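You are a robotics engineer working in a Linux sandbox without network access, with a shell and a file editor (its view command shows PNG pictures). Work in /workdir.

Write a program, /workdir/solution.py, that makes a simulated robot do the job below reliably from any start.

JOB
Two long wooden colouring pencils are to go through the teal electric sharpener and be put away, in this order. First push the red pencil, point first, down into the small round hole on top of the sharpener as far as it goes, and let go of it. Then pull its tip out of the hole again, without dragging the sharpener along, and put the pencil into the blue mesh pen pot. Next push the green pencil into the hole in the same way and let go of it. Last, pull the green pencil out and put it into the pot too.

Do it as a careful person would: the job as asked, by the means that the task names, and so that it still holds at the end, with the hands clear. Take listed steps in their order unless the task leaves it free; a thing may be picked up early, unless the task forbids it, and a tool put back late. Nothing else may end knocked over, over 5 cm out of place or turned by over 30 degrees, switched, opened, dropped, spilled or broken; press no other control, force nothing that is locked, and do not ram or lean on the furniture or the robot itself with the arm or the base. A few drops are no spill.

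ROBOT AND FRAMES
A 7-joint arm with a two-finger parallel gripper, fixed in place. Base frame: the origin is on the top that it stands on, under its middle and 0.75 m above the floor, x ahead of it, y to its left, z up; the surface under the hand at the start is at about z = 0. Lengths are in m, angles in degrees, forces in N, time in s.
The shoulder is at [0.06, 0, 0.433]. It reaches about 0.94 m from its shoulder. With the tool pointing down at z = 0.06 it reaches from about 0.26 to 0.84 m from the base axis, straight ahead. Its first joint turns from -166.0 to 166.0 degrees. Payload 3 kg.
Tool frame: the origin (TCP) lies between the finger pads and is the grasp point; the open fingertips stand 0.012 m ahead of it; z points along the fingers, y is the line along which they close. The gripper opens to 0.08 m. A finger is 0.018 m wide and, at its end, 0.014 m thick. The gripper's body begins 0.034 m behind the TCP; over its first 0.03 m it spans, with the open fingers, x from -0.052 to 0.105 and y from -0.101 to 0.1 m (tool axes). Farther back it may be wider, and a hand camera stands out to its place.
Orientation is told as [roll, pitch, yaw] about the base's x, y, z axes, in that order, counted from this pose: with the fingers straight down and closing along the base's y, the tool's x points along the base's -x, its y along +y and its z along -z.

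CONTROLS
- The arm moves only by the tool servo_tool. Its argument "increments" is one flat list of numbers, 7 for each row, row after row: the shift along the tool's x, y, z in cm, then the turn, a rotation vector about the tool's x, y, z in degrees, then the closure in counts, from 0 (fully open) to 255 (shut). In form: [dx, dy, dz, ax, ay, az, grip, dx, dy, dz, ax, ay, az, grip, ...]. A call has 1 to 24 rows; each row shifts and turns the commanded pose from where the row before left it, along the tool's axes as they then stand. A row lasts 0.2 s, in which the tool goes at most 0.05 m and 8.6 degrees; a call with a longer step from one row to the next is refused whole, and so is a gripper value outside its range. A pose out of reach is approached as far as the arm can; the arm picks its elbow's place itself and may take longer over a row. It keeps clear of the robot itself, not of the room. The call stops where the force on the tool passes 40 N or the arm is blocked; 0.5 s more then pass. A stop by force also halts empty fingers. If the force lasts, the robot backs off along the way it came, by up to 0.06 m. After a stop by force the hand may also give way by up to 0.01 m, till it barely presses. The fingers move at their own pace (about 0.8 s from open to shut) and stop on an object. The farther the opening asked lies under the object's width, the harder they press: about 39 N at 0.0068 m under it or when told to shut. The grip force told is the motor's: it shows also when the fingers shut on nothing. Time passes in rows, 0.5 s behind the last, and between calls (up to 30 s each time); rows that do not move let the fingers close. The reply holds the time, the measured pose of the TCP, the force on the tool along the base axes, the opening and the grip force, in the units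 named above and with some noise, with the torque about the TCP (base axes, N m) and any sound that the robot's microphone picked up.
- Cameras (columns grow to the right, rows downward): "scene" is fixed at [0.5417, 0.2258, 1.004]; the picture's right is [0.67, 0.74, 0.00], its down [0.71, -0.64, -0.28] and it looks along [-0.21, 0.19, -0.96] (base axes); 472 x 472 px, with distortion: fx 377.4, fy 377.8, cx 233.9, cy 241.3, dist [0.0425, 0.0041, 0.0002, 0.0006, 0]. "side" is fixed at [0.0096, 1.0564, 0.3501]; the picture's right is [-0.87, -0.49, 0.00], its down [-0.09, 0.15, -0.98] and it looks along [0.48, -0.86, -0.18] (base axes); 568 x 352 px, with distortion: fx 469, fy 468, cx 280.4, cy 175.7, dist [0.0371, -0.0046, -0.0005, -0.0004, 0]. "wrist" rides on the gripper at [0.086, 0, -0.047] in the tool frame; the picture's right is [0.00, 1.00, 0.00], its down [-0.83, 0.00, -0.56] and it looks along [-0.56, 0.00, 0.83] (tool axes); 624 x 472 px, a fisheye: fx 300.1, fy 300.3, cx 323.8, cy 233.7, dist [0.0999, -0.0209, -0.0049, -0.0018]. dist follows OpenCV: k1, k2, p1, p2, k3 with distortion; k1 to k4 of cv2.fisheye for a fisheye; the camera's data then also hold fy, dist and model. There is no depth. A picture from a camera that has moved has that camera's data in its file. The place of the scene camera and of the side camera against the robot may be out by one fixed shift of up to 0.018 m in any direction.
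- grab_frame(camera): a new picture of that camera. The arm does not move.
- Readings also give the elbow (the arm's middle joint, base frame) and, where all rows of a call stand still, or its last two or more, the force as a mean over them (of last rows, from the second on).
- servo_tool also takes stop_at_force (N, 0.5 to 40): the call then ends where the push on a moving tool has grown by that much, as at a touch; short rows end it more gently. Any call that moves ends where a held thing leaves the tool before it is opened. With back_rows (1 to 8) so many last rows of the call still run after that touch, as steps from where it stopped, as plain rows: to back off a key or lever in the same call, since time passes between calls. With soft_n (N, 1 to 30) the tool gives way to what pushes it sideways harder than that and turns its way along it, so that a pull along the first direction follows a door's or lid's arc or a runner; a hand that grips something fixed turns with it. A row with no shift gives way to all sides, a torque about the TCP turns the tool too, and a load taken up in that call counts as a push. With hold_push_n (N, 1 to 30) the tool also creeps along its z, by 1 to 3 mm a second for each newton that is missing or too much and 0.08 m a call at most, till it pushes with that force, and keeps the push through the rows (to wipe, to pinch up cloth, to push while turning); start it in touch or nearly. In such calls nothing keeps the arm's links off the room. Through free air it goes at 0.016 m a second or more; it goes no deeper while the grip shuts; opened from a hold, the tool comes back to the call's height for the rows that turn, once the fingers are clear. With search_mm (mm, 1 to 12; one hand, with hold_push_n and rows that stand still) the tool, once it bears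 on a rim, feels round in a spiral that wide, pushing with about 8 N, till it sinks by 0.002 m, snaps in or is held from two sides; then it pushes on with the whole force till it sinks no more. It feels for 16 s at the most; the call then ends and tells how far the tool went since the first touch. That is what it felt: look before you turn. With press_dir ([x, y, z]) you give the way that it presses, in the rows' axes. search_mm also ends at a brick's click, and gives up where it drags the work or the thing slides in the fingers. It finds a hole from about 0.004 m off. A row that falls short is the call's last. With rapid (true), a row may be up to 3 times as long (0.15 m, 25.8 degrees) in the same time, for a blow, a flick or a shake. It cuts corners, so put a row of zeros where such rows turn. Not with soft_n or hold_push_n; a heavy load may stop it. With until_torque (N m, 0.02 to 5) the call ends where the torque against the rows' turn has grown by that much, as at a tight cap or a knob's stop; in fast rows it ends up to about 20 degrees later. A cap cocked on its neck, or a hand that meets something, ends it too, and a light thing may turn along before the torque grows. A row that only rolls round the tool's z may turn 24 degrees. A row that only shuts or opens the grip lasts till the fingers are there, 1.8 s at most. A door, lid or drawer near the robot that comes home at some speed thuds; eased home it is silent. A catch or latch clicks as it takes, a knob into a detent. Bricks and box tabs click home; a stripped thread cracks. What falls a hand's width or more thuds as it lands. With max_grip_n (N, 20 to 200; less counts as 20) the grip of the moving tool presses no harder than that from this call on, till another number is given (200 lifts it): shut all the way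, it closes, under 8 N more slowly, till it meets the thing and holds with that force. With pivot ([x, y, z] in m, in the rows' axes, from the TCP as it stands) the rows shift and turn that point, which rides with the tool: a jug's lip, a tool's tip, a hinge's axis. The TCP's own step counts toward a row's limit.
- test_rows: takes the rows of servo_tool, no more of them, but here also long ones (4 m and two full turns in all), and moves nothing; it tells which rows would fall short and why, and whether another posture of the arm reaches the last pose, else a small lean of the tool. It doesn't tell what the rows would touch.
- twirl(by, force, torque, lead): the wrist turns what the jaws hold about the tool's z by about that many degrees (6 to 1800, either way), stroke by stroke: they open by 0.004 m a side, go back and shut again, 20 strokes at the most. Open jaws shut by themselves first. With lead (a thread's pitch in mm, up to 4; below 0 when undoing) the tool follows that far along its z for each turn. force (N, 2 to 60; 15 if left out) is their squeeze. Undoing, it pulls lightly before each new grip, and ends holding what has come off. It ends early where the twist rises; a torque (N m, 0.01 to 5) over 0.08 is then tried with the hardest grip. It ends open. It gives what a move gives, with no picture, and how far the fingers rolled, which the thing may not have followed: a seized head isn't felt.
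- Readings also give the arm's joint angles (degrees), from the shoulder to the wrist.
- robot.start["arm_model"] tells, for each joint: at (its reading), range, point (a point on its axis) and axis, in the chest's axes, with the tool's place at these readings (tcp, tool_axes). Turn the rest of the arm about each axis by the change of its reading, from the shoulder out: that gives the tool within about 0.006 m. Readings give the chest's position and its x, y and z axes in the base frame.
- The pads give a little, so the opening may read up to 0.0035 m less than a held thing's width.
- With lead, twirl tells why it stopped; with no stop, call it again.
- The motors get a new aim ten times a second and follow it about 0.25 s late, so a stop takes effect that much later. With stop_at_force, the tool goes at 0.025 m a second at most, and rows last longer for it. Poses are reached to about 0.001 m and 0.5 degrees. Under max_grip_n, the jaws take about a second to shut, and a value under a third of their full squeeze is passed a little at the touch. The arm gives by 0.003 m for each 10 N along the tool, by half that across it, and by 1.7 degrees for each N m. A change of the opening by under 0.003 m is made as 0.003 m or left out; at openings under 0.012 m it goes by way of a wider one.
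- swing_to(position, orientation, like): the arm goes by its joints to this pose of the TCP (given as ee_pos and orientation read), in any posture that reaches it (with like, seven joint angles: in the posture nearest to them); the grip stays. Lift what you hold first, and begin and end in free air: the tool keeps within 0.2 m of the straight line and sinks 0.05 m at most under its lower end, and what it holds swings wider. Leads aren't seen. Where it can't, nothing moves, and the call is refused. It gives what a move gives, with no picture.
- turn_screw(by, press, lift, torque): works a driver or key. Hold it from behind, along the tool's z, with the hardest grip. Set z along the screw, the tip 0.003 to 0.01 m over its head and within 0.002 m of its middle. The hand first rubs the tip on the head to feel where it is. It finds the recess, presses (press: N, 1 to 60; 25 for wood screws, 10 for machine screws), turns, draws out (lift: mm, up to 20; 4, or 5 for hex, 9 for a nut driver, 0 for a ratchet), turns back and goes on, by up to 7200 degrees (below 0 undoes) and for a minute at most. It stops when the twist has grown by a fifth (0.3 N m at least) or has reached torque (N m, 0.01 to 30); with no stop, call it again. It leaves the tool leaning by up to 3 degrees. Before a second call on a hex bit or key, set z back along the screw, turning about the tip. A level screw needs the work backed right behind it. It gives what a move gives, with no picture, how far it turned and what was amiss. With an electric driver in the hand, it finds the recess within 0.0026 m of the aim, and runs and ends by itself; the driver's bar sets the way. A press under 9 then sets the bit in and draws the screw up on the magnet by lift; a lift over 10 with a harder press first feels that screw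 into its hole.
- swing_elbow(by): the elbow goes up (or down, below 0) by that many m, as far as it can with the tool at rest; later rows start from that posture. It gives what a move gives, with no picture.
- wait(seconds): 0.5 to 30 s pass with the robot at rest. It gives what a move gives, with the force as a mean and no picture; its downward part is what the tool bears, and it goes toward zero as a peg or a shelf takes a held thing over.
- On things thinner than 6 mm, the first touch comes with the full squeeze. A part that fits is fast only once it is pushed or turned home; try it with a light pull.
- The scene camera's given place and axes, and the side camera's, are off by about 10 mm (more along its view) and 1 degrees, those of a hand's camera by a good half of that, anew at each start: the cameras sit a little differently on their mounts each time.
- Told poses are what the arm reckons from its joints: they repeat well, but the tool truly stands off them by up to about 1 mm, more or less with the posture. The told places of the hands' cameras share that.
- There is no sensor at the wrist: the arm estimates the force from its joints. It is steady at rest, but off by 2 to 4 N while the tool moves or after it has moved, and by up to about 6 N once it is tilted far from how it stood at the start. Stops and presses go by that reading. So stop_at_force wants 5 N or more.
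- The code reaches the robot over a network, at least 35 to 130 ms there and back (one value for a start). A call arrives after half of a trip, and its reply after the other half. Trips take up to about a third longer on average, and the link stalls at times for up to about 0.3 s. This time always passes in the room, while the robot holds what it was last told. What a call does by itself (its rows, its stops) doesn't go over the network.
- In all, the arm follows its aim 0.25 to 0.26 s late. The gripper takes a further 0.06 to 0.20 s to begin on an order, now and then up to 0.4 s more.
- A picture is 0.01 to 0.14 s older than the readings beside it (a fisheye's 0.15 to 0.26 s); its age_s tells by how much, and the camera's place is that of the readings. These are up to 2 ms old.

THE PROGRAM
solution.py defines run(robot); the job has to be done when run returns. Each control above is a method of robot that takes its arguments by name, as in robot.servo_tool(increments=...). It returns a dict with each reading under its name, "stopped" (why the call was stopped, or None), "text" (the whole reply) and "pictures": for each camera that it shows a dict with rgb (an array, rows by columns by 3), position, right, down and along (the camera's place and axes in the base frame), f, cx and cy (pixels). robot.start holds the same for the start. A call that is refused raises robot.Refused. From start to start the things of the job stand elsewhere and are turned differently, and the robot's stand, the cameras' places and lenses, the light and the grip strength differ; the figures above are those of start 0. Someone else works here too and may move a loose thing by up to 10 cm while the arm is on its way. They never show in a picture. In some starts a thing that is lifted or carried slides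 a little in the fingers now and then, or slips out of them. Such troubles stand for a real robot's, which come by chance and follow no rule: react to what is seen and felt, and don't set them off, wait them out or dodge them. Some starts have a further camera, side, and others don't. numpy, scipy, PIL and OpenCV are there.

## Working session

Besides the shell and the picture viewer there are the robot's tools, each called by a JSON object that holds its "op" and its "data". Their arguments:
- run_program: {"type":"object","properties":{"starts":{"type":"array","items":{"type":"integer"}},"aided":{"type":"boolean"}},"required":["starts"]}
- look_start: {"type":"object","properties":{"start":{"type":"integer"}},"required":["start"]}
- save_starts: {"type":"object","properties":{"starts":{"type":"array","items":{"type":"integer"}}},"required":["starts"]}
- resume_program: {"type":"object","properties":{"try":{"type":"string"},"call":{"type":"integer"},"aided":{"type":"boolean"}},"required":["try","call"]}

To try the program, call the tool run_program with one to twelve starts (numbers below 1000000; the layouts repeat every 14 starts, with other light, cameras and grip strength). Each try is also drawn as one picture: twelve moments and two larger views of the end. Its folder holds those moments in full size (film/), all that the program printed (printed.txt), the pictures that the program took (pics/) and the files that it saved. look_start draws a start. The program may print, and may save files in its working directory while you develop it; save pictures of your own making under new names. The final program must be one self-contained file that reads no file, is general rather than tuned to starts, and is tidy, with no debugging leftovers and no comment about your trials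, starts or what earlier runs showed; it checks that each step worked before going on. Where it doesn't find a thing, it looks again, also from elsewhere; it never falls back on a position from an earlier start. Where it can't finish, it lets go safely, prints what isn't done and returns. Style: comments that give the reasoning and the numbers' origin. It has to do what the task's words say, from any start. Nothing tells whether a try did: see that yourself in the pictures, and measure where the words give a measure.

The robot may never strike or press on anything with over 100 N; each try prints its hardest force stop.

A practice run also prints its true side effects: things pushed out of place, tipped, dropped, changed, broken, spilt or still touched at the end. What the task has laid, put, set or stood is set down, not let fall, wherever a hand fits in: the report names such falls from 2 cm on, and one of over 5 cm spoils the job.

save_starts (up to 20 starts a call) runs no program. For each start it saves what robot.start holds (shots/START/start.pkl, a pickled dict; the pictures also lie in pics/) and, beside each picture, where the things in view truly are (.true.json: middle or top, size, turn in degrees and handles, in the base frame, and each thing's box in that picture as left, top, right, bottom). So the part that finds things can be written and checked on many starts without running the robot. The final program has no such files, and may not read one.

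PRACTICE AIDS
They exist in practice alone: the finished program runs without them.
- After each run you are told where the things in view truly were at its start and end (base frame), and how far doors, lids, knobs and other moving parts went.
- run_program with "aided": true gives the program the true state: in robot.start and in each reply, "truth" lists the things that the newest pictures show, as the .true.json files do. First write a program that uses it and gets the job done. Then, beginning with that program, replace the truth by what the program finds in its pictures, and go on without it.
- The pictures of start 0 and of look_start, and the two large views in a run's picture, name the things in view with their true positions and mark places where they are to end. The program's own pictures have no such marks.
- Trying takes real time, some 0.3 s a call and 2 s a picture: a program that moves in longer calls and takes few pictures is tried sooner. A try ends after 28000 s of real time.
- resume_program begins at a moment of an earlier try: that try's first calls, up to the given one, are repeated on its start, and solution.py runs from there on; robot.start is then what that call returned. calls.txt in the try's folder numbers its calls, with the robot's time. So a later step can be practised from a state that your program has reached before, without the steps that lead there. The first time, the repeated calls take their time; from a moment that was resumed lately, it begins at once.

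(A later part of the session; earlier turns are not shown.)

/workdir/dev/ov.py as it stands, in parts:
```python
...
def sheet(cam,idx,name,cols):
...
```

View /workdir/dev/scene_a.png

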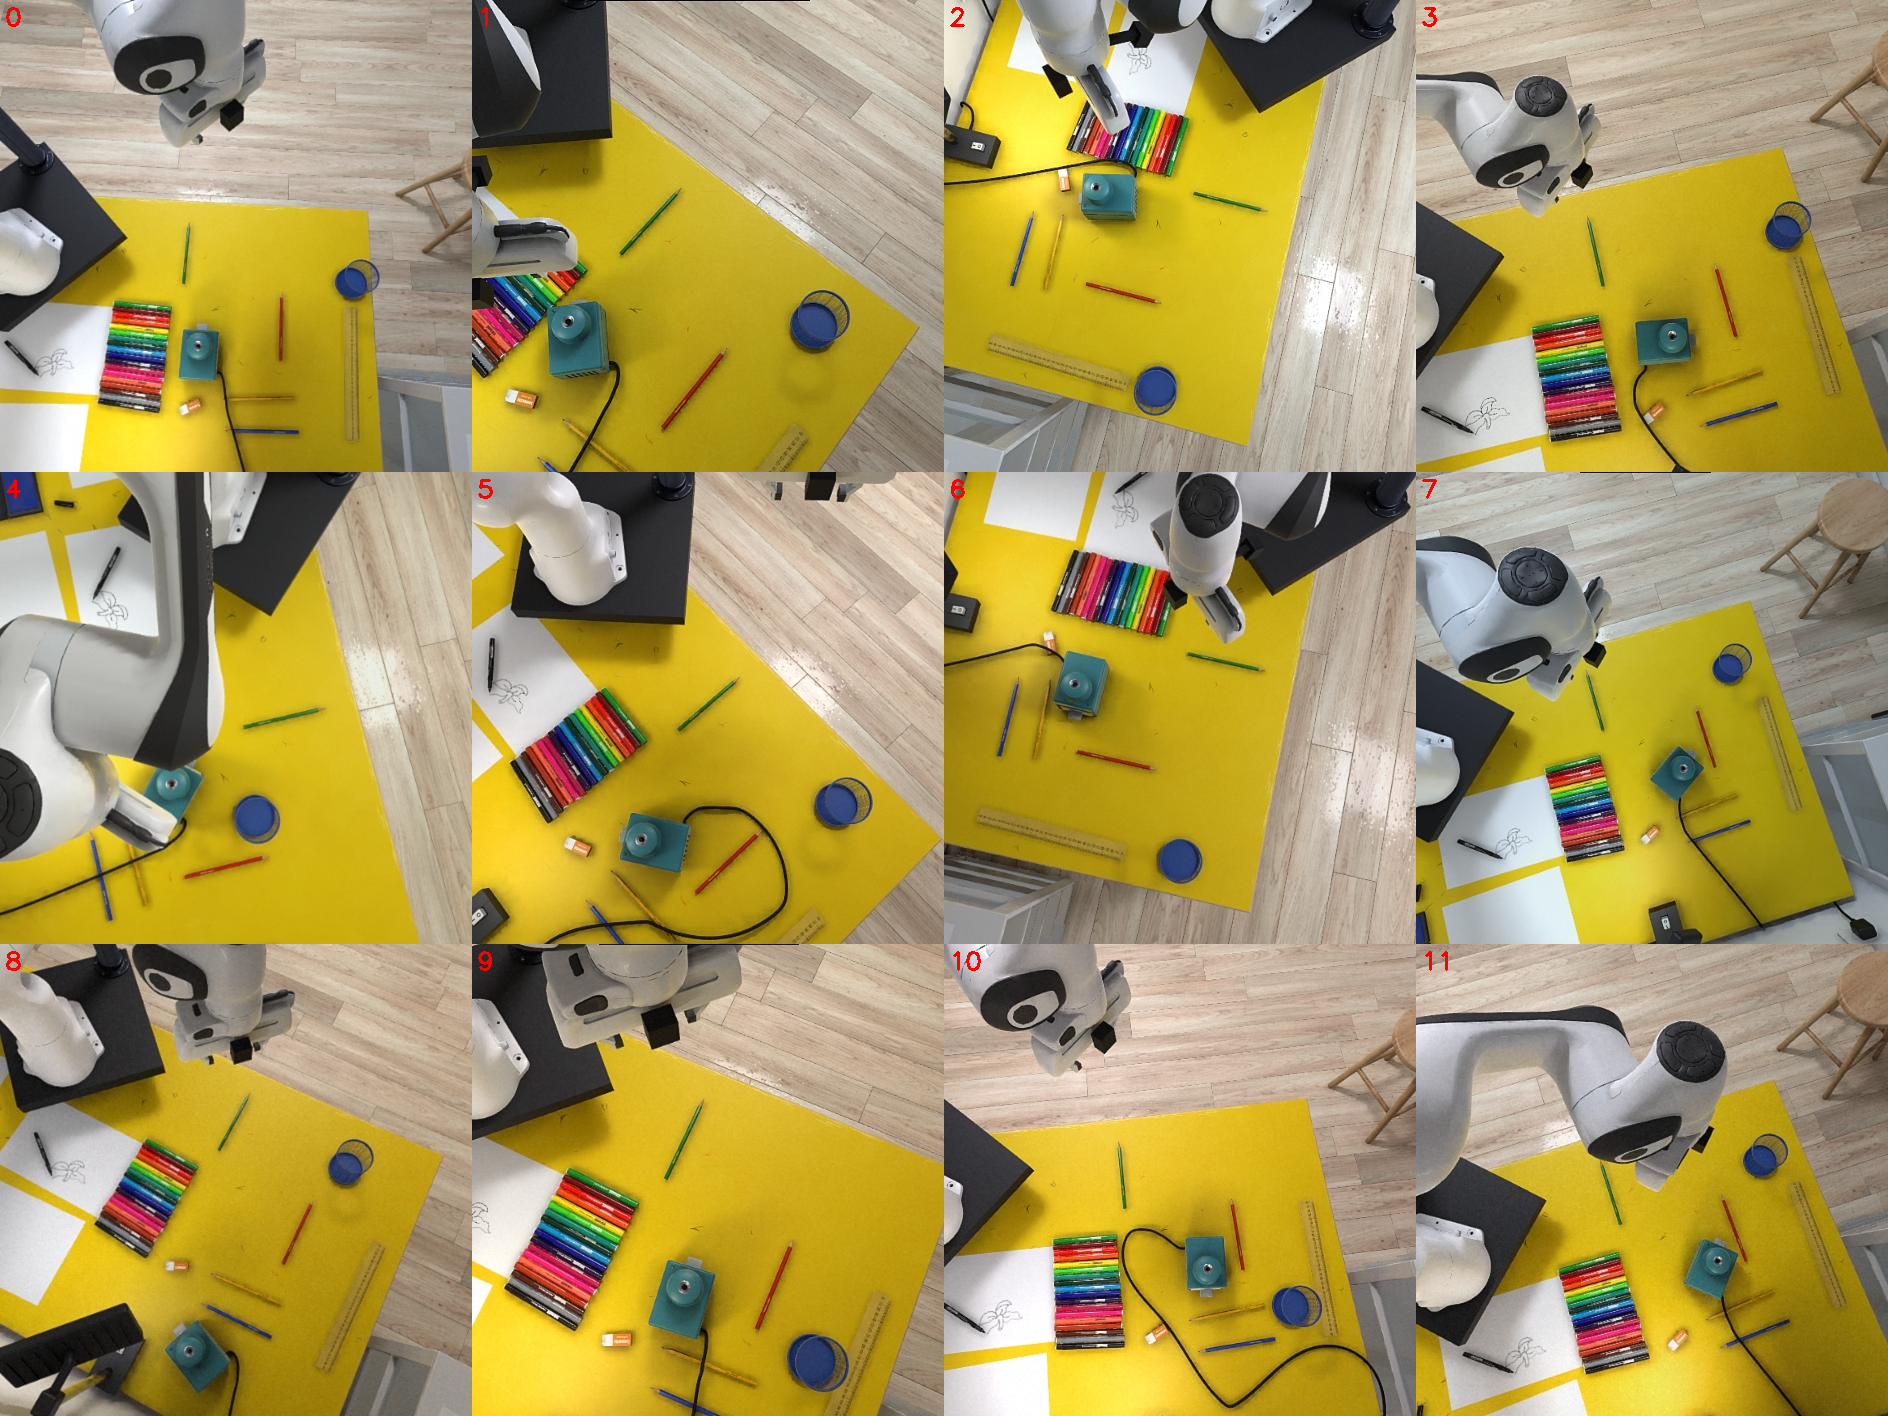

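View /workdir/dev/wrist_a.png

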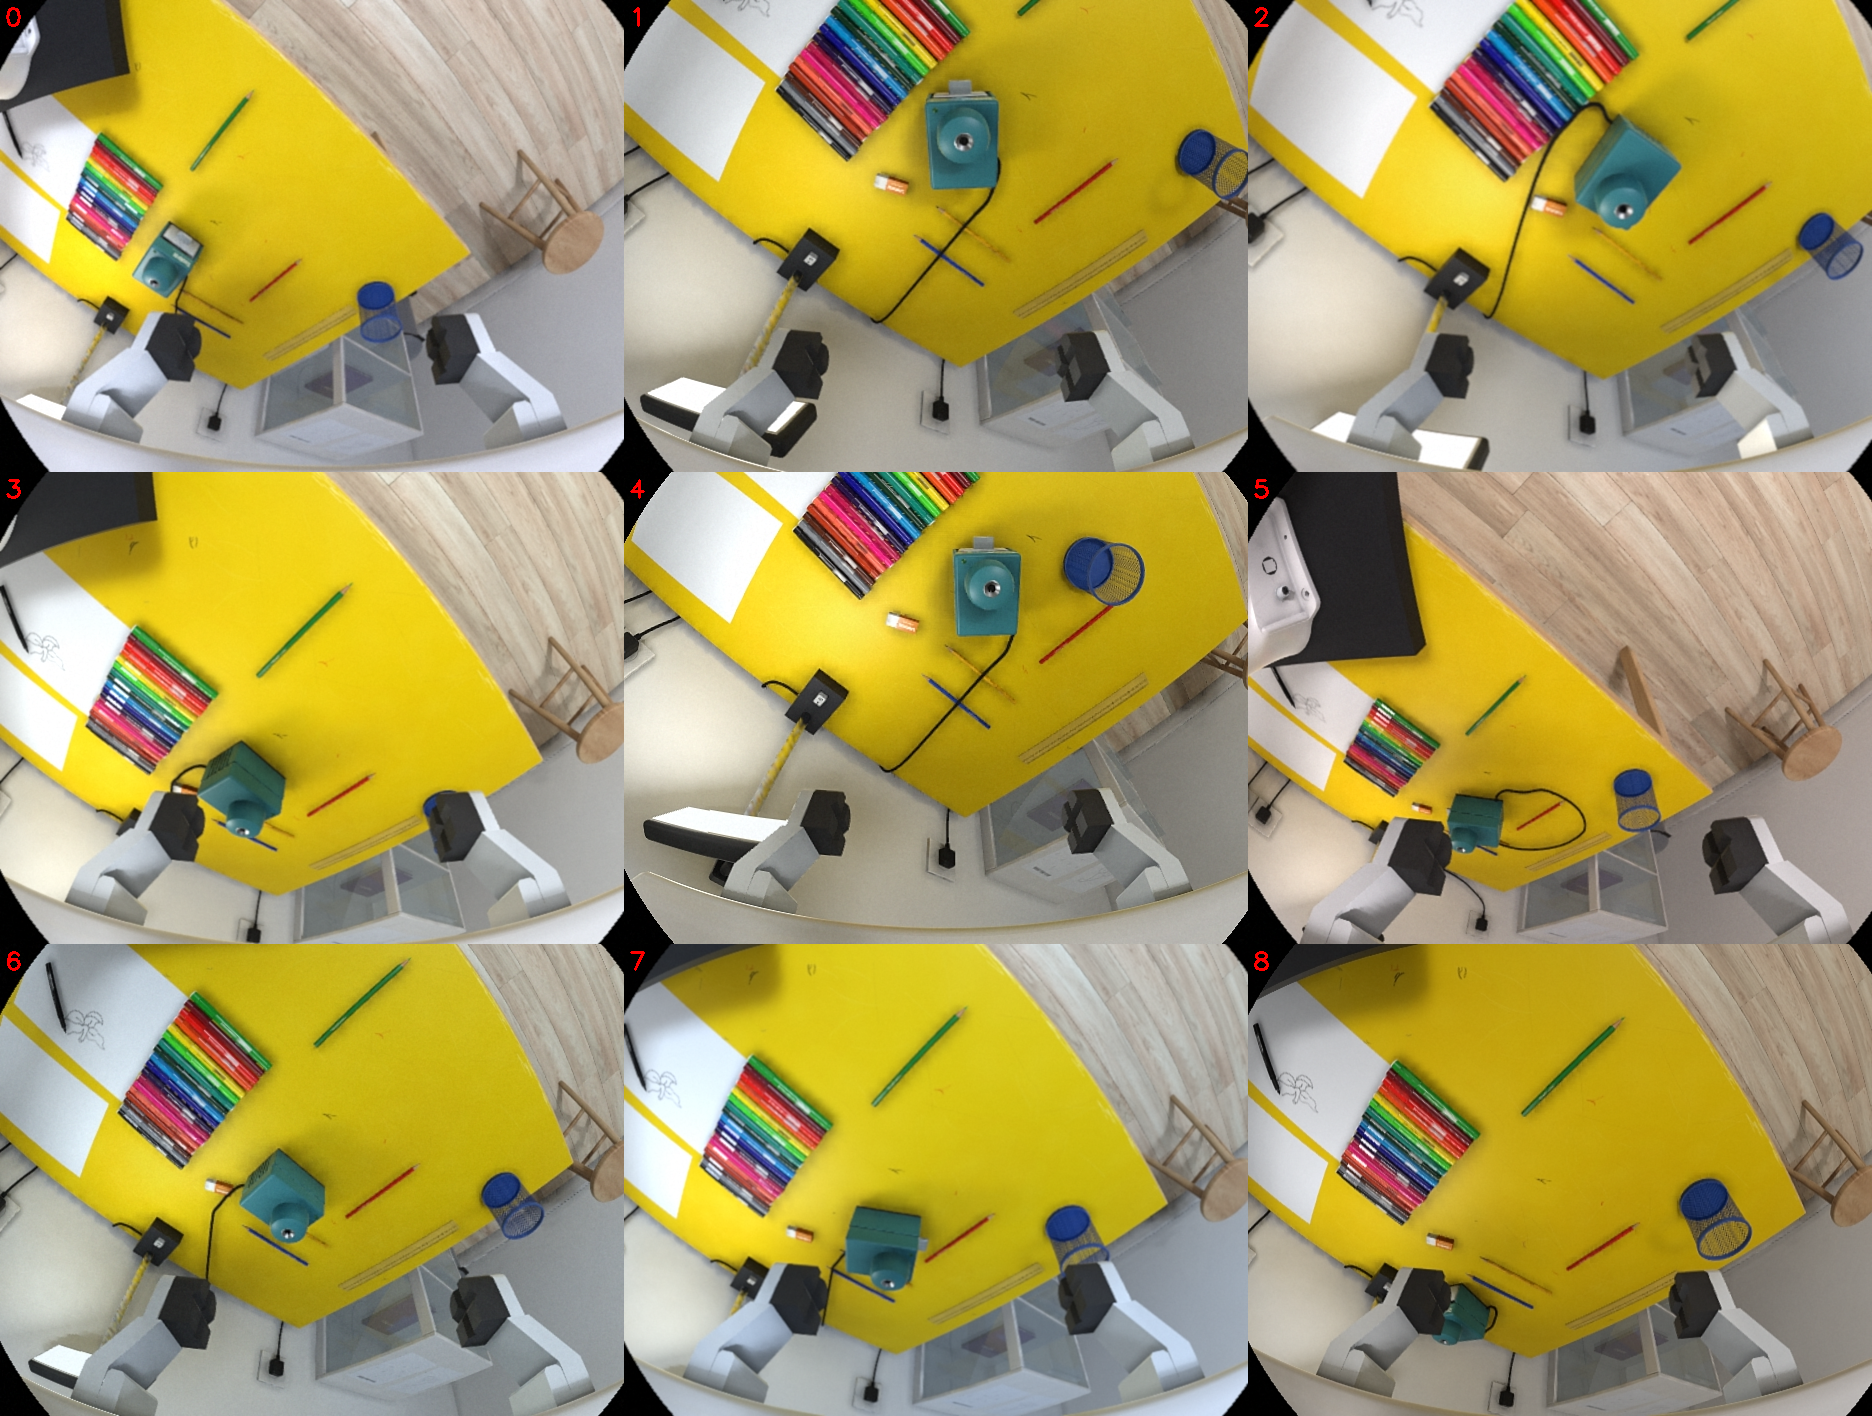

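View /workdir/dev/scene_b.png

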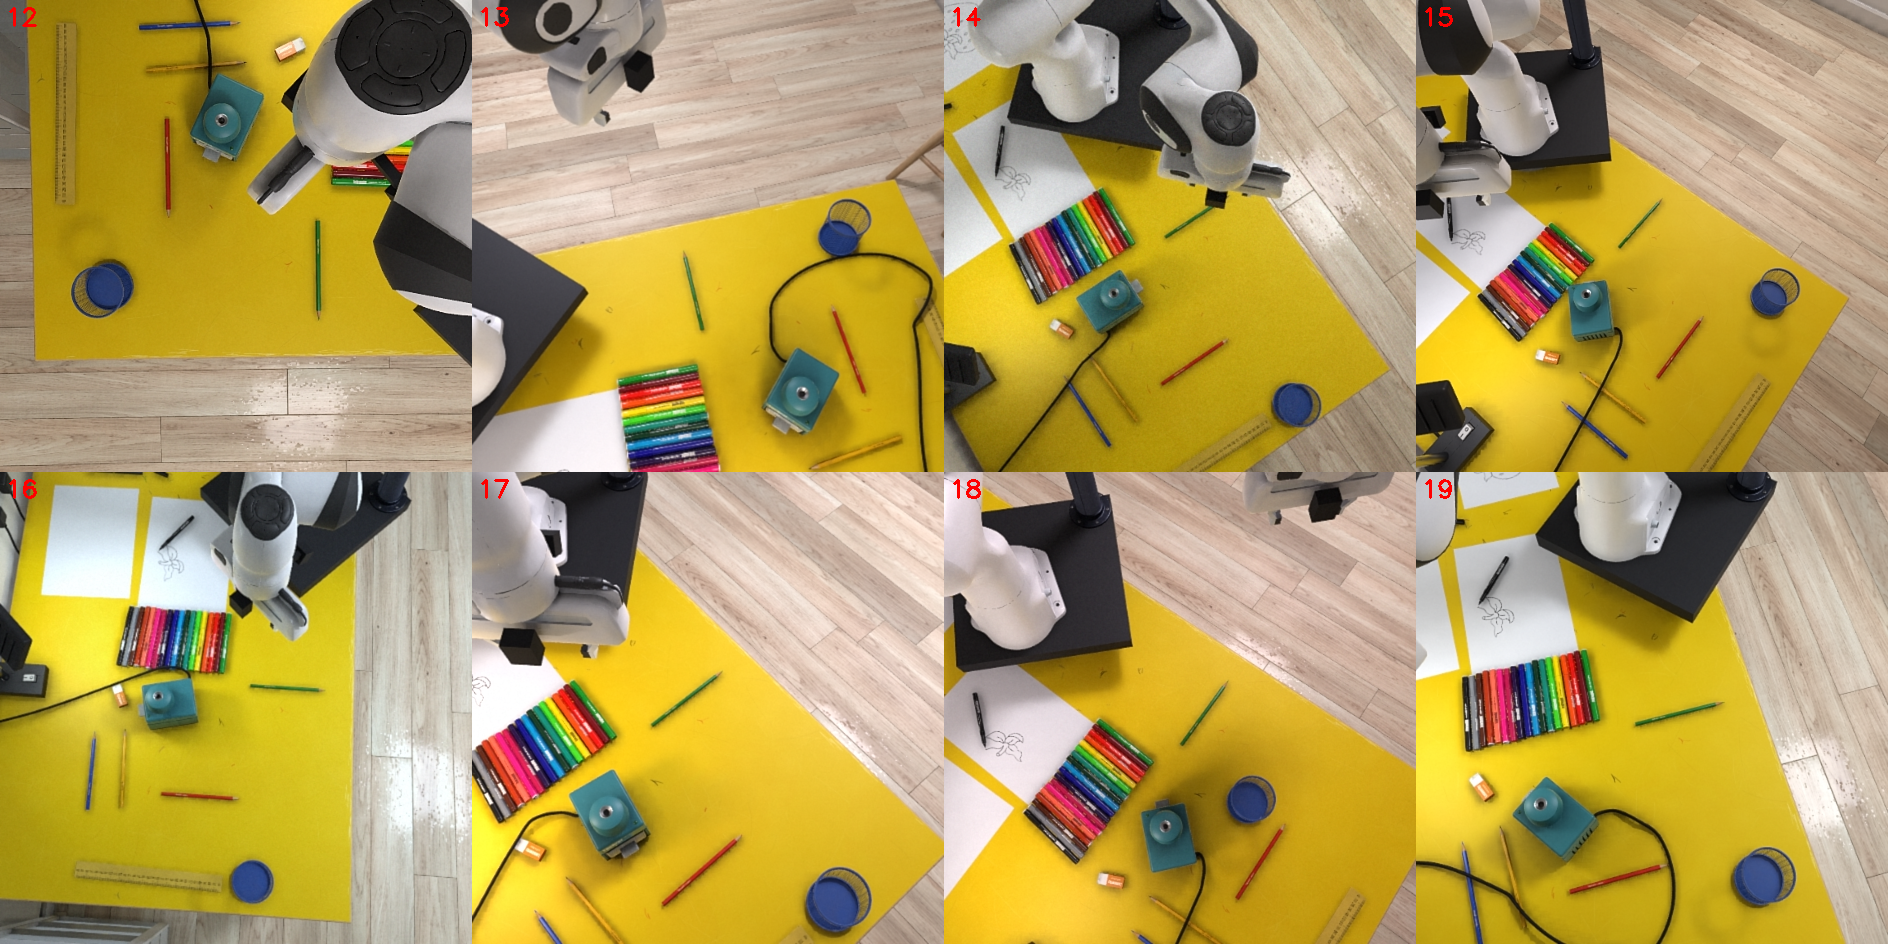

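```bash
cd /workdir; cat >> dev/ov.py <<'E'
sheet('side',range(12),'dev/side_a.png',3)
E
python3 dev/ov.py >/dev/null; python3 - <<'E'
import json,glob
seen={}
for f in glob.glob('shots/*/pics/*.true.json'):
    for t in json.load(open(f))['things']:
        seen.setdefault(t['name'],t)
for n,t in seen.items():
    if 'felt' not in n: print(t)
E
```

```text
{'name': 'blunt colouring pencil', 'centre': [0.604, 0.4, 0.004], 'size': [0.008, 0.007, 0.171], 'yaw': -135.0, 'tilt': 90, 'foot_top_z': [0.0, 0.007], 'box': [307, 301, 375, 345]}
{'name': "sharpener's mouth", 'top': [0.549, 0.251, 0.08], 'size': [0.01, 0.01], 'yaw': 126.0}
{'name': 'pen pot', 'centre': [0.641, 0.609, 0.049], 'size': [0.08, 0.08, 0.098], 'yaw': -174.0, 'tilt': 0, 'foot_top_z': [0.0, 0.098], 'box': [419, 318, 457, 383]}
{'name': 'colouring pencil', 'centre': [0.292, 0.345, 0.004], 'size': [0.008, 0.007, 0.175], 'yaw': -135.0, 'tilt': 90, 'foot_top_z': [0.0, 0.007], 'box': [256, 110, 355, 206]}
{'name': 'electric pencil sharpener', 'centre': [0.535, 0.24, 0.059], 'size': [0.084, 0.11, 0.118], 'yaw': 126.0, 'tilt': 0, 'foot_top_z': [0.0, 0.118], 'box': [195, 267, 288, 367]}
{'name': 'left lamp head', 'centre': [0.694, -0.045, 0.332], 'handles': [[0.671, -0.045, 0.359]], 'moves': 'turns', 'axis': [-0.71, -0.71, 0.0], 'pivot': [0.753, -0.081, 0.35], 'now': 0.0, 'shut_open': [0.0, -35.0], 'box': [33, 368, 204, 457]}
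{'name': 'shavings tray', 'centre': [0.56, 0.259, 0.027], 'size': [0.069, 0.083, 0.038], 'yaw': 126.0, 'tilt': 0, 'foot_top_z': [0.008, 0.046]}
{'name': 'eraser', 'centre': [0.594, 0.106, 0.006], 'size': [0.05, 0.021, 0.012], 'yaw': -110.0, 'tilt': 0, 'foot_top_z': [0.0, 0.012], 'box': [261, 140, 295, 163]}
```

View /workdir/dev/side_a.png

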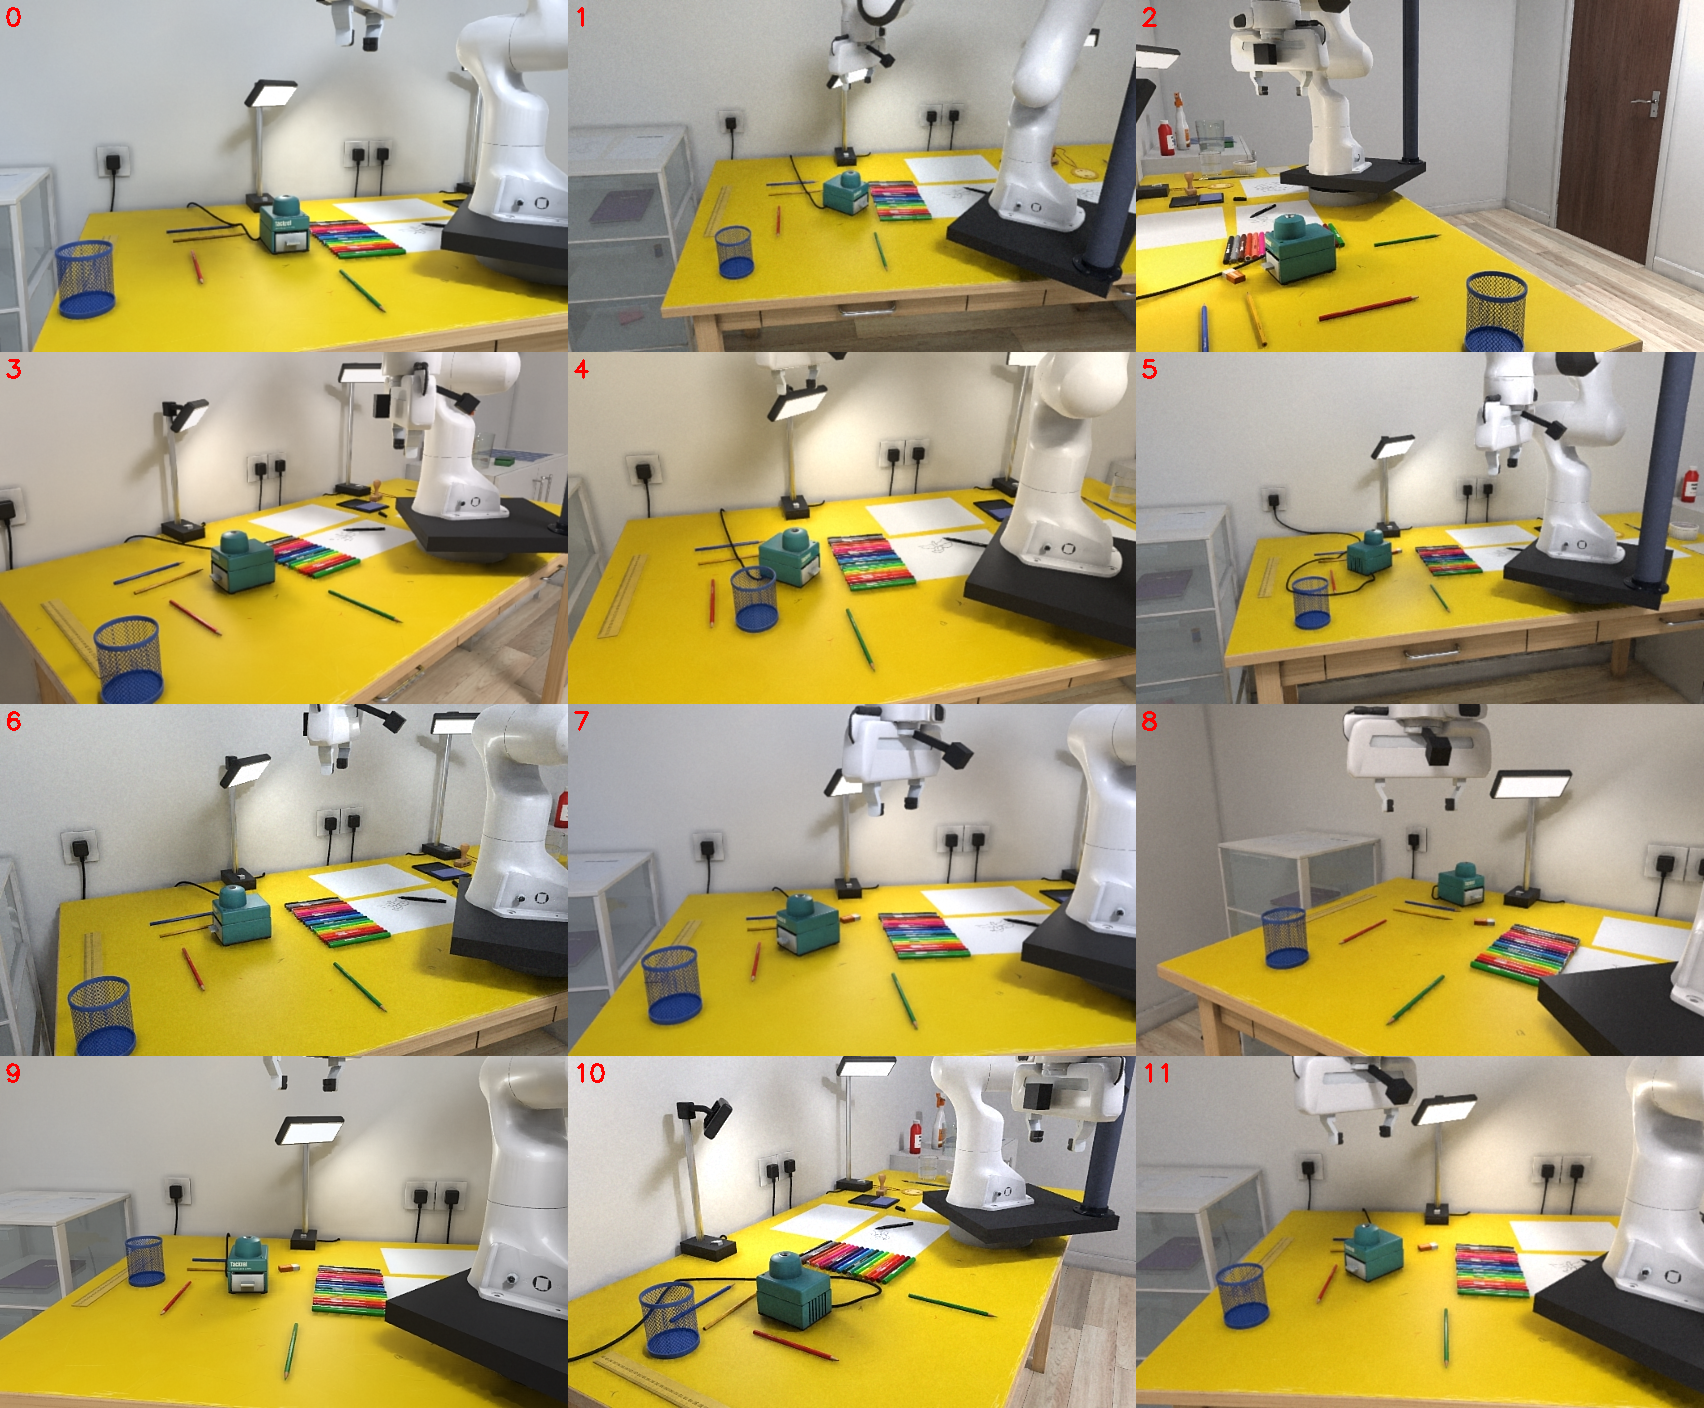

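```bash
cd /workdir; cat > dev/base0.py <<'E'
import numpy as np, cv2, pickle, time
from scipy.spatial.transform import Rotation as Rot
from scipy.optimize import least_squares
np.set_printoptions(precision=4, suppress=True, linewidth=160)
DOWN = np.diag([-1.0, 1.0, -1.0])
UP = np.array([0,0,1.0])
def unit(v):
    v=np.asarray(v,float); return v/np.linalg.norm(v,axis=-1,keepdims=True)
def rot(v): return Rot.from_rotvec(v).as_matrix()
def rvec(R): return Rot.from_matrix(R).as_rotvec()
def R_of(o): return Rot.from_euler('xyz',o,degrees=True).as_matrix()@DOWN
def o_of(R): return Rot.from_matrix(R@DOWN).as_euler('xyz',degrees=True)
def tool_R(xaz, lean=0.0):
    """tool x heads to azimuth xaz (deg) when down; lean>0 swings the fingers towards +x side (camera goes up)"""
    a=np.radians(xaz); x=np.array([np.cos(a),np.sin(a),0]); z=-UP
    R=np.column_stack([x,np.cross(z,x),z])
    return R@rot([0,np.radians(lean),0])
class Kin:
    def __init__(s,start):
        m=start['arm_model']; c=np.array(start['chest position']); A=np.array(start['chest axes']).T
        s.at=np.array(m['at']); s.rng=np.array(m['range'])
        s.pt=np.array(m['point'])@A.T+c; s.ax=unit(np.array(m['axis'])@A.T)
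        s.tcp=A@np.array(m['tcp'])+c; s.R=A@np.array(m['tool_axes']).T
    def fk(s,q):
        R=np.eye(3); t=np.zeros(3); P=[];W=[]
        Rs=Rot.from_rotvec(s.ax*np.radians(np.asarray(q)-s.at)[:,None]).as_matrix()
        for i in range(7):
            P.append(R@s.pt[i]+t); W.append(R@s.ax[i])
            t=t+R@(s.pt[i]-Rs[i]@s.pt[i]); R=R@Rs[i]
        return R@s.tcp+t, R@s.R, np.array(P), np.array(W)
    def ik(s,p,R,q0,it=60):
        q=np.array(q0,float)
        for k in range(it):
            pc,Rc,P,W=s.fk(q)
            e=np.r_[p-pc,0.3*rvec(R@Rc.T)]
            if np.linalg.norm(e)<2e-4: return q,True
            J=np.vstack([np.cross(W,pc-P).T,0.3*W.T])
            free=np.ones(7)
            for _ in range(2):
                Jf=J*free
                dq=np.degrees(Jf.T@np.linalg.solve(Jf@Jf.T+1e-4*np.eye(6),e))
                free[((q<=s.rng[:,0])&(dq<0))|((q>=s.rng[:,1])&(dq>0))]=0
            dq*=min(1,15/np.abs(dq).max())
            q=np.clip(q+dq,s.rng[:,0],s.rng[:,1])
        return q,False
class Arm:
    def __init__(s,robot):
        s.r=robot; s.log=[]; s.grip=0; s.take(robot.start,'start'); s.kin=Kin(robot.start)
    def take(s,rep,tag):
        s.rep=rep
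        if 'ee_pos' in rep:
            s.p=np.array(rep['ee_pos']); s.R=R_of(rep['orientation']); s.q=np.array(rep['joint angles']); s.last=rep
        s.log.append((tag,rep)); return rep
    def rows(s,p,R,step=0.045,turn=8.0,n=None):
        w=rvec(s.R.T@R); d=p-s.p
        n=n or max(1,int(np.ceil(max(np.linalg.norm(d)/step,np.degrees(np.linalg.norm(w))/turn))))
        out=[]
        for k in range(n):
            Rk=s.R@rot(w*k/n)
            out.append([*(Rk.T@d/n*100),*np.degrees(w/n),s.grip])
        return out
    def move(s,p,R=None,step=0.045,turn=8.0,tag='move',n=None,**kw):
        p=np.array(p,float); R=s.R if R is None else R
        rows=s.rows(p,R,step,turn,n)
        for i in range(0,len(rows),24):
            rep=s.take(s.r.servo_tool(increments=[float(x) for r in rows[i:i+24] for x in r],**kw),tag)
            if rep['stopped']: break
        print(tag,'t',rep['clock'],'p',s.p,'err',(s.p-p)*1000,np.degrees(rvec(s.R@R.T)).round(2),'q',s.q,'F',rep['wrist_force'],'w',rep['width'],rep['grip_force'],rep['stopped'],list(rep.get('pictures',{})))
        return rep
    def jaws(s,g,**kw):
        s.grip=g
        rep=s.take(s.r.servo_tool(increments=[0,0,0,0,0,0,g],**kw),'jaws')
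        print('jaws',rep['clock'],s.p,rep['width'],rep['grip_force'],rep['wrist_force'],rep['stopped']); return rep
    def look(s,cam,tag='look'):
        return s.take(s.r.grab_frame(camera=cam),tag+'_'+cam)
    def swing(s,p,R,like=None,tag='swing'):
        kw={} if like is None else dict(like=[float(x) for x in like])
        rep=s.take(s.r.swing_to(position=[float(x) for x in p],orientation=[float(x) for x in o_of(R)],**kw),tag)
        print(tag,'t',rep['clock'],'p',s.p,'err',(s.p-p)*1000,np.degrees(rvec(s.R@R.T)).round(2),'q',s.q,'F',rep['wrist_force'],'w',rep['width'],rep['stopped'])
        return rep
    def dump(s):
        pickle.dump(s.log,open('log.pkl','wb'))
def truth(rep,name):
    for t in rep.get('truth',[]):
        if t['name']==name: return t
E
cat > dev/t.py <<'E'
exec(open('dev/base0.py').read())
s=pickle.load(open('shots/0/start.pkl','rb'))
k=Kin(s)
for i in range(1,4):
    s2=pickle.load(open(f'shots/{i}/start.pkl','rb'))
    print(k.fk(s2['joint angles'])[0], s2['ee_pos'])
p,R,P,W=k.fk([0,0,0,90,0,90,0]); print(p,R,P,W,sep='\n')
q0=np.array(s['joint angles'])
# pick pose
R=tool_R(-45,-12); print(R)
print(k.ik(np.array([0.6,0.34,0.02]),R,[30,30,0,90,0,60,-100]))
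for hole in ([0.473,0.18],[0.77,0.094],[0.581,0.293],[0.641,0.609],[0.491,0.395]):
    az0=np.degrees(np.arctan2(hole[1],hole[0]-0.06))
    for d in (-120,-90,-60,-30,0,30,60,90):
        R=tool_R(az0+d,78)
        best=None
        for j5 in (-90,0,90):
          for j7 in (-170,-90,0,90):
            q,ok=k.ik(np.array([*hole,0.2]),R,[az0-d*0.3,20,0,110,j5,50,j7])
            if ok:
                m=np.minimum(q-k.rng[:,0],k.rng[:,1]-q).min()
                c=abs(q[2])+0.3*abs(q[4])-m
                if best is None or c<best[0]: best=(c,q)
        print(hole,d,None if best is None else (best[1].round(0),k.fk(best[1])[2][[3,4]].round(2).tolist()))
E
python3 dev/t.py
```

```text
[0.4868 0.121  0.3788] [0.4868, 0.1214, 0.3784]
[0.4683 0.143  0.3523] [0.4684, 0.1434, 0.352]
[0.2442 0.3688 0.3105] [0.2442, 0.3694, 0.311]
[ 0.6143 -0.      0.6247]
[[-1.      0.0001  0.0001]
 [ 0.0001  1.      0.    ]
 [-0.0001  0.     -1.    ]]
[[ 0.0598  0.0001  0.4331]
 [ 0.0598  0.0001  0.4331]
 [ 0.0598  0.0001  0.7491]
 [ 0.1423  0.0001  0.7492]
 [ 0.5263  0.0001  0.8317]
 [ 0.5263  0.0001  0.8317]
 [ 0.6143 -0.      0.7247]]
[[ 0.      0.      1.    ]
 [ 0.0001  1.      0.    ]
 [ 0.     -0.      1.    ]
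 [ 0.0001  1.      0.    ]
 [ 1.     -0.0001  0.0001]
 [ 0.0001  1.      0.0001]
 [ 0.0001  0.     -1.    ]]
[[ 0.6917 -0.7071 -0.147 ]
 [-0.6917 -0.7071  0.147 ]
 [-0.2079  0.     -0.9781]]
(array([  23.2746,   58.0823,    7.7891,   94.6374,    9.2927,   31.4732, -115.4857]), True)
[0.473, 0.18] -120 (array([ 43.,  43.,  -1., 106., -41., 102., -21.]), [[0.26, 0.19, 0.61], [0.46, 0.37, 0.32]])
[0.473, 0.18] -90 (array([ 46.,  33.,   1., 125., -64.,  88., -19.]), [[0.23, 0.18, 0.65], [0.37, 0.34, 0.32]])
[0.473, 0.18] -60 (array([ 47.,  25.,  -0., 142., -93.,  77., -13.]), [[0.2, 0.15, 0.68], [0.31, 0.27, 0.33]])
[0.473, 0.18] -30 (array([  42.,   19.,   -2.,  155., -132.,   74.,   -4.]), [[0.2, 0.12, 0.7], [0.29, 0.2, 0.33]])
[0.473, 0.18] 0 (array([-53.,  42.,  57., 160., 163.,  70., -35.]), [[0.26, -0.16, 0.64], [0.32, 0.06, 0.31]])
[0.473, 0.18] 30 (array([  5.,  20.,   2., 155., 132.,  74.,   4.]), [[0.24, 0.02, 0.7], [0.36, 0.04, 0.33]])
[0.473, 0.18] 60 (array([ -0.,  25.,   0., 142.,  93.,  77.,  13.]), [[0.27, -0.0, 0.68], [0.43, -0.0, 0.33]])
[0.473, 0.18] 90 (array([  1.,  33.,  -1., 125.,  64.,  88.,  19.]), [[0.3, 0.0, 0.65], [0.52, -0.0, 0.32]])
[0.77, 0.094] -120 None
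[0.77, 0.094] -90 (array([ 25.,  69.,  -2.,  60., -68.,  94., -49.]), [[0.35, 0.14, 0.47], [0.68, 0.27, 0.3]])
[0.77, 0.094] -60 (array([ 22.,  51.,  -1.,  93., -96.,  70., -37.]), [[0.34, 0.11, 0.57], [0.61, 0.21, 0.31]])
[0.77, 0.094] -30 (array([  16.,   43.,   -2.,  106., -133.,   54.,  -21.]), [[0.32, 0.07, 0.61], [0.59, 0.14, 0.32]])
[0.77, 0.094] 0 None
[0.77, 0.094] 30 (array([ -1.,  43.,   2., 106., 133.,  54.,  21.]), [[0.33, -0.0, 0.61], [0.6, 0.01, 0.32]])
[0.77, 0.094] 60 (array([-9., 51.,  4., 93., 94., 68., 37.]), [[0.35, -0.04, 0.57], [0.65, -0.06, 0.31]])
[0.77, 0.094] 90 (array([-11.,  69.,   5.,  60.,  67.,  93.,  50.]), [[0.38, -0.06, 0.47], [0.73, -0.1, 0.3]])
[0.581, 0.293] -120 (array([ 46.,  66.,  -1.,  63., -47., 114., -37.]), [[0.28, 0.23, 0.49], [0.53, 0.48, 0.31]])
[0.581, 0.293] -90 (array([ 48.,  48.,   0.,  96., -68.,  91., -33.]), [[0.26, 0.22, 0.58], [0.45, 0.43, 0.32]])
[0.581, 0.293] -60 (array([ 46.,  37.,  -0., 118., -97.,  73., -25.]), [[0.24, 0.19, 0.63], [0.4, 0.36, 0.32]])
[0.581, 0.293] -30 (array([  40.,   31.,   -1.,  130., -136.,   64.,  -13.]), [[0.24, 0.15, 0.66], [0.4, 0.28, 0.33]])
[0.581, 0.293] 0 (array([-57.,  95.,  67., 131., 164.,  46., -83.]), [[0.29, -0.22, 0.37], [0.45, 0.12, 0.25]])
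[0.581, 0.293] 30 (array([ 18.,  31.,   1., 130., 135.,  64.,  13.]), [[0.28, 0.07, 0.66], [0.47, 0.14, 0.33]])
[0.581, 0.293] 60 (array([  9.,  37.,   3., 118.,  96.,  72.,  25.]), [[0.31, 0.05, 0.63], [0.54, 0.11, 0.32]])
[0.581, 0.293] 90 (array([11., 49., -0., 96., 68., 91., 33.]), [[0.35, 0.05, 0.58], [0.63, 0.11, 0.32]])
[0.641, 0.609] -120 None
[0.641, 0.609] -90 None
[0.641, 0.609] -60 (array([ 57.,  76.,   1.,  48., -91.,  68., -59.]), [[0.24, 0.27, 0.43], [0.44, 0.58, 0.29]])
[0.641, 0.609] -30 (array([  52.,   61.,   -2.,   72., -125.,   42.,  -36.]), [[0.26, 0.25, 0.51], [0.48, 0.51, 0.31]])
[0.641, 0.609] 0 None
[0.641, 0.609] 30 (array([ 41.,  61.,   2.,  72., 125.,  42.,  37.]), [[0.3, 0.21, 0.51], [0.55, 0.44, 0.31]])
[0.641, 0.609] 60 (array([34., 76.,  3., 48., 87., 66., 59.]), [[0.33, 0.19, 0.43], [0.62, 0.4, 0.29]])
[0.641, 0.609] 90 None
[0.491, 0.395] -120 (array([ 59.,  63.,  -0.,  68., -47., 113., -35.]), [[0.22, 0.27, 0.5], [0.4, 0.57, 0.31]])
[0.491, 0.395] -90 (array([ 61.,  47.,   1.,  99., -68.,  91., -32.]), [[0.2, 0.25, 0.59], [0.33, 0.5, 0.32]])
[0.491, 0.395] -60 (array([ 60.,  36.,  -0., 120., -97.,  74., -24.]), [[0.19, 0.22, 0.64], [0.3, 0.42, 0.32]])
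[0.491, 0.395] -30 (array([  54.,   29.,   -1.,  133., -136.,   65.,  -12.]), [[0.2, 0.18, 0.67], [0.31, 0.34, 0.33]])
[0.491, 0.395] 0 (array([-41.,  83.,  65., 134., 164.,  50., -71.]), [[0.35, -0.15, 0.43], [0.4, 0.2, 0.27]])
[0.491, 0.395] 30 (array([ 31.,  29.,   1., 133., 135.,  65.,  12.]), [[0.25, 0.12, 0.67], [0.42, 0.22, 0.33]])
[0.491, 0.395] 60 (array([ 22.,  36.,   3., 120.,  96.,  72.,  24.]), [[0.29, 0.1, 0.64], [0.5, 0.21, 0.32]])
[0.491, 0.395] 90 (array([24., 47., -1., 99., 68., 91., 32.]), [[0.32, 0.12, 0.59], [0.58, 0.23, 0.32]])
```

```bash
cd /workdir; cat > dev/x1.py <<'E'
def run(robot):
    A=Arm(robot)
    try: go(A,robot)
    finally: A.dump()
def go(A,robot):
    red=np.array(truth(robot.start,'blunt colouring pencil')['centre']); hole=np.array(truth(robot.start,"sharpener's mouth")['top']); pot=np.array(truth(robot.start,'pen pot')['centre'])
    # survey
    A.move([0.40,0.35,0.36],tool_R(-45,0)); A.look('wrist'); print(A.rep['text'])
    A.move([0.50,0.35,0.30],tool_R(-45,25)); A.look('wrist')
    A.move([0.50,0.30,0.30],tool_R(-135,25)); A.look('wrist')
    A.move([hole[0]+0.03,hole[1]+0.03,0.19],tool_R(-135,25)); A.look('wrist')
    d=np.array([-1,1,0])/2**.5
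    tip=red+d*0.0855; g=tip-d*0.12; th=12
    R=tool_R(-45,-th)
    h=0.012*np.cos(np.radians(th))+0.009*np.sin(np.radians(th))+0.0007
    A.grip=130
    A.move([*g[:2],0.2],R); A.look('wrist')
    A.move([*g[:2],0.06],R); A.look('wrist')
    A.move([*g[:2],0.025],R); 
    A.move([*g[:2],0.005],R,stop_at_force=6,step=0.002); print(A.rep['text']); A.look('wrist')
    A.move([*g[:2],h],R); A.look('wrist');A.look('side')
    A.jaws(255); A.look('wrist'); print(A.rep['truth'])
    A.move([*g[:2],0.25],R); A.look('wrist')
    az0=np.degrees(np.arctan2(hole[1],hole[0]-0.06))
    R=tool_R(az0-60,90-th)
    f=np.array([np.cos(np.radians(az0-60)),np.sin(np.radians(az0-60)),0])
    p=np.array([*hole[:2],0.118+0.12])-f*(h-0.0035)
    A.swing(p+UP*0.06,R,[47,25,0,142,-93,77,-13]); A.look('wrist')
    A.move(p+UP*0.02,R); A.look('wrist');A.look('side');A.look('scene'); print(A.rep['truth'])
    A.move(p+UP*0.004,R); A.look('wrist')
    A.move(p-UP*0.045,R,stop_at_force=8,step=0.004); print(A.rep['text']); A.look('wrist'); print(A.rep['truth'])
    A.take(robot.wait(seconds=1),'wait'); print(A.rep['text'])
    A.jaws(130); A.look('wrist'); print(A.rep['truth'])
    p=A.p.copy()
    A.move(p-f*0.04,R); A.look('wrist');A.look('side'); print(A.rep['truth'])
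    A.move(p-f*0.04+UP*0.03,R); A.look('wrist')
    A.move(p+f*0.007+UP*0.03,R); A.look('wrist')
    A.jaws(255); A.look('wrist')
    for k in range(5):
        A.move(A.p+UP*0.01,R,step=0.003)
    A.look('wrist'); print(A.rep['truth'])
    az0=np.degrees(np.arctan2(pot[1],pot[0]-0.06))
    R=tool_R(az0-45,90-th)
    f=np.array([np.cos(np.radians(az0-45)),np.sin(np.radians(az0-45)),0])
    p=np.array([*pot[:2],0.007+0.15])
    A.move(p+UP*0.15,R); A.look('wrist')
    A.move(p+UP*0.015,R); A.look('wrist')
    A.move(p-UP*0.01,R,stop_at_force=6,step=0.003); A.look('wrist');print(A.rep['truth'])
    A.jaws(130); A.look('wrist')
    A.move(A.p-f*0.05+UP*0.05,R); A.look('wrist');print(A.rep['truth'])
E
cat dev/base0.py dev/x1.py > solution.py
```

```text
(no output)
```

{"op": "run_program", "data": {"starts": [0], "aided": true}}

```text
start 0: the program ran to its end; ended at 56 s after 60 calls; force stops 0; side effects: none; picture: runs/002_start0/film.png
truly, at the start (base frame, m): blunt colouring pencil middle [0.569, 0.365, 0.004], turned -135.0 degrees; sharpener's mouth top [0.473, 0.18, 0.08], turned -135.0 degrees; pen pot middle [0.612, 0.579, 0.049], turned -166.0 degrees; colouring pencil middle [0.256, 0.309, 0.004], turned -135.0 degrees
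truly, at the end (base frame, m): blunt colouring pencil middle [0.625, 0.586, 0.074], turned -178.0 degrees; sharpener's mouth top [0.473, 0.18, 0.08], turned -135.0 degrees; pen pot middle [0.612, 0.579, 0.049], turned -166.0 degrees; colouring pencil middle [0.256, 0.309, 0.004], turned -135.0 degrees; ruler middle [0.76, 0.421, 0.002], turned -47.0 degrees; pencil middle [0.655, 0.204, 0.004], turned -41.0 degrees; shavings tray middle [0.463, 0.189, 0.027], turned -135.0 degrees; electric pencil sharpener middle [0.485, 0.167, 0.059], turned -135.0 degrees
truly, parts that move: left table drawer slides from 0 (shut) to 320 (open) mm: 0 at the start, 0 to 0 on the way, 0 at the end
ng as the tool got []
[{'name': 'blunt colouring pencil', 'centre': [0.62, 0.579, 0.089], 'size': [0.008, 0.007, 0.171], 'yaw': -89.0, 'tilt': 177, 'foot_top_z': [0.004, 0.175]}, {'name': "sharpener's mouth", 'top': [0.473, 0.18, 0.08], 'size': [0.01, 0.01], 'yaw': -135.0}, {'name': 'pen pot', 'centre': [0.612, 0.579, 0.049], 'size': [0.08, 0.08, 0.098], 'yaw': -166.0, 'tilt': 0, 'foot_top_z': [0.0, 0.098]}, {'name': 'colouring pencil', 'centre': [0.256, 0.309, 0.004], 'size': [0.008, 0.007, 0.175], 'yaw': -135.0, 'tilt': 90, 'foot_top_z': [0.0, 0.007]}, {'name': 'ruler', 'centre': [0.76, 0.421, 0.002], 'size': [0.312, 0.034, 0.003], 'yaw': -47.0, 'tilt': 0, 'foot_top_z': [0.0, 0.003]}, {'name': 'pencil', 'centre': [0.655, 0.204, 0.004], 'size': [0.008, 0.007, 0.175], 'yaw': -41.0, 'tilt': 90, 'foot_top_z': [0.0, 0.007]}, {'name': 'shavings tray', 'centre': [0.463, 0.189, 0.027], 'size': [0.069, 0.083, 0.038], 'yaw': -135.0, 'tilt': 0, 'foot_top_z': [0.008, 0.046]}, {'name': 'electric pencil sharpener', 'centre': [0.485, 0.167, 0.059], 'size': [0.084, 0.11, 0.118], 'yaw': -135.0, 'tilt':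 0, 'foot_top_z': [0.0, 0.118]}]
jaws 54.5 [0.6121 0.5788 0.1542] 0.0386 0.1 [4.1, 1.0, -6.3] None
move t 55.8 p [0.5615 0.5777 0.2039] err [-0.6142  0.0933 -0.3   ] [-0.09 -0.5   0.04] q [  51.8   52.9    9.1   88.8 -113.9   65.4  -39.2] F [2.5, 2.6, -4.9] w 0.0386 0.1 None []
[{'name': 'blunt colouring pencil', 'centre': [0.625, 0.586, 0.074], 'size': [0.008, 0.007, 0.171], 'yaw': -178.0, 'tilt': 145, 'foot_top_z': [0.002, 0.147]}, {'name': "sharpener's mouth", 'top': [0.473, 0.18, 0.08], 'size': [0.01, 0.01], 'yaw': -135.0}, {'name': 'pen pot', 'centre': [0.612, 0.579, 0.049], 'size': [0.08, 0.08, 0.098], 'yaw': -166.0, 'tilt': 0, 'foot_top_z': [0.0, 0.098]}, {'name': 'colouring pencil', 'centre': [0.256, 0.309, 0.004], 'size': [0.008, 0.007, 0.175], 'yaw': -135.0, 'tilt': 90, 'foot_top_z': [0.0, 0.007]}, {'name': 'ruler', 'centre': [0.76, 0.421, 0.002], 'size': [0.312, 0.034, 0.003], 'yaw': -47.0, 'tilt': 0, 'foot_top_z': [0.0, 0.003]}, {'name': 'pencil', 'centre': [0.655, 0.204, 0.004], 'size': [0.008, 0.007, 0.175], 'yaw': -41.0, 'tilt': 90, 'foot_top_z': [0.0, 0.007]}, {'name': 'shavings tray', 'centre': [0.463, 0.189, 0.027], 'size': [0.069, 0.083, 0.038], 'yaw': -135.0, 'tilt': 0, 'foot_top_z': [0.008, 0.046]}, {'name': 'electric pencil sharpener', 'centre': [0.485, 0.167, 0.059], 'size': [0.084, 0.11, 0.118], 'yaw': -135.0, 'tilt': 0, 'foot_top_z': [0.0, 0.118]}]
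```

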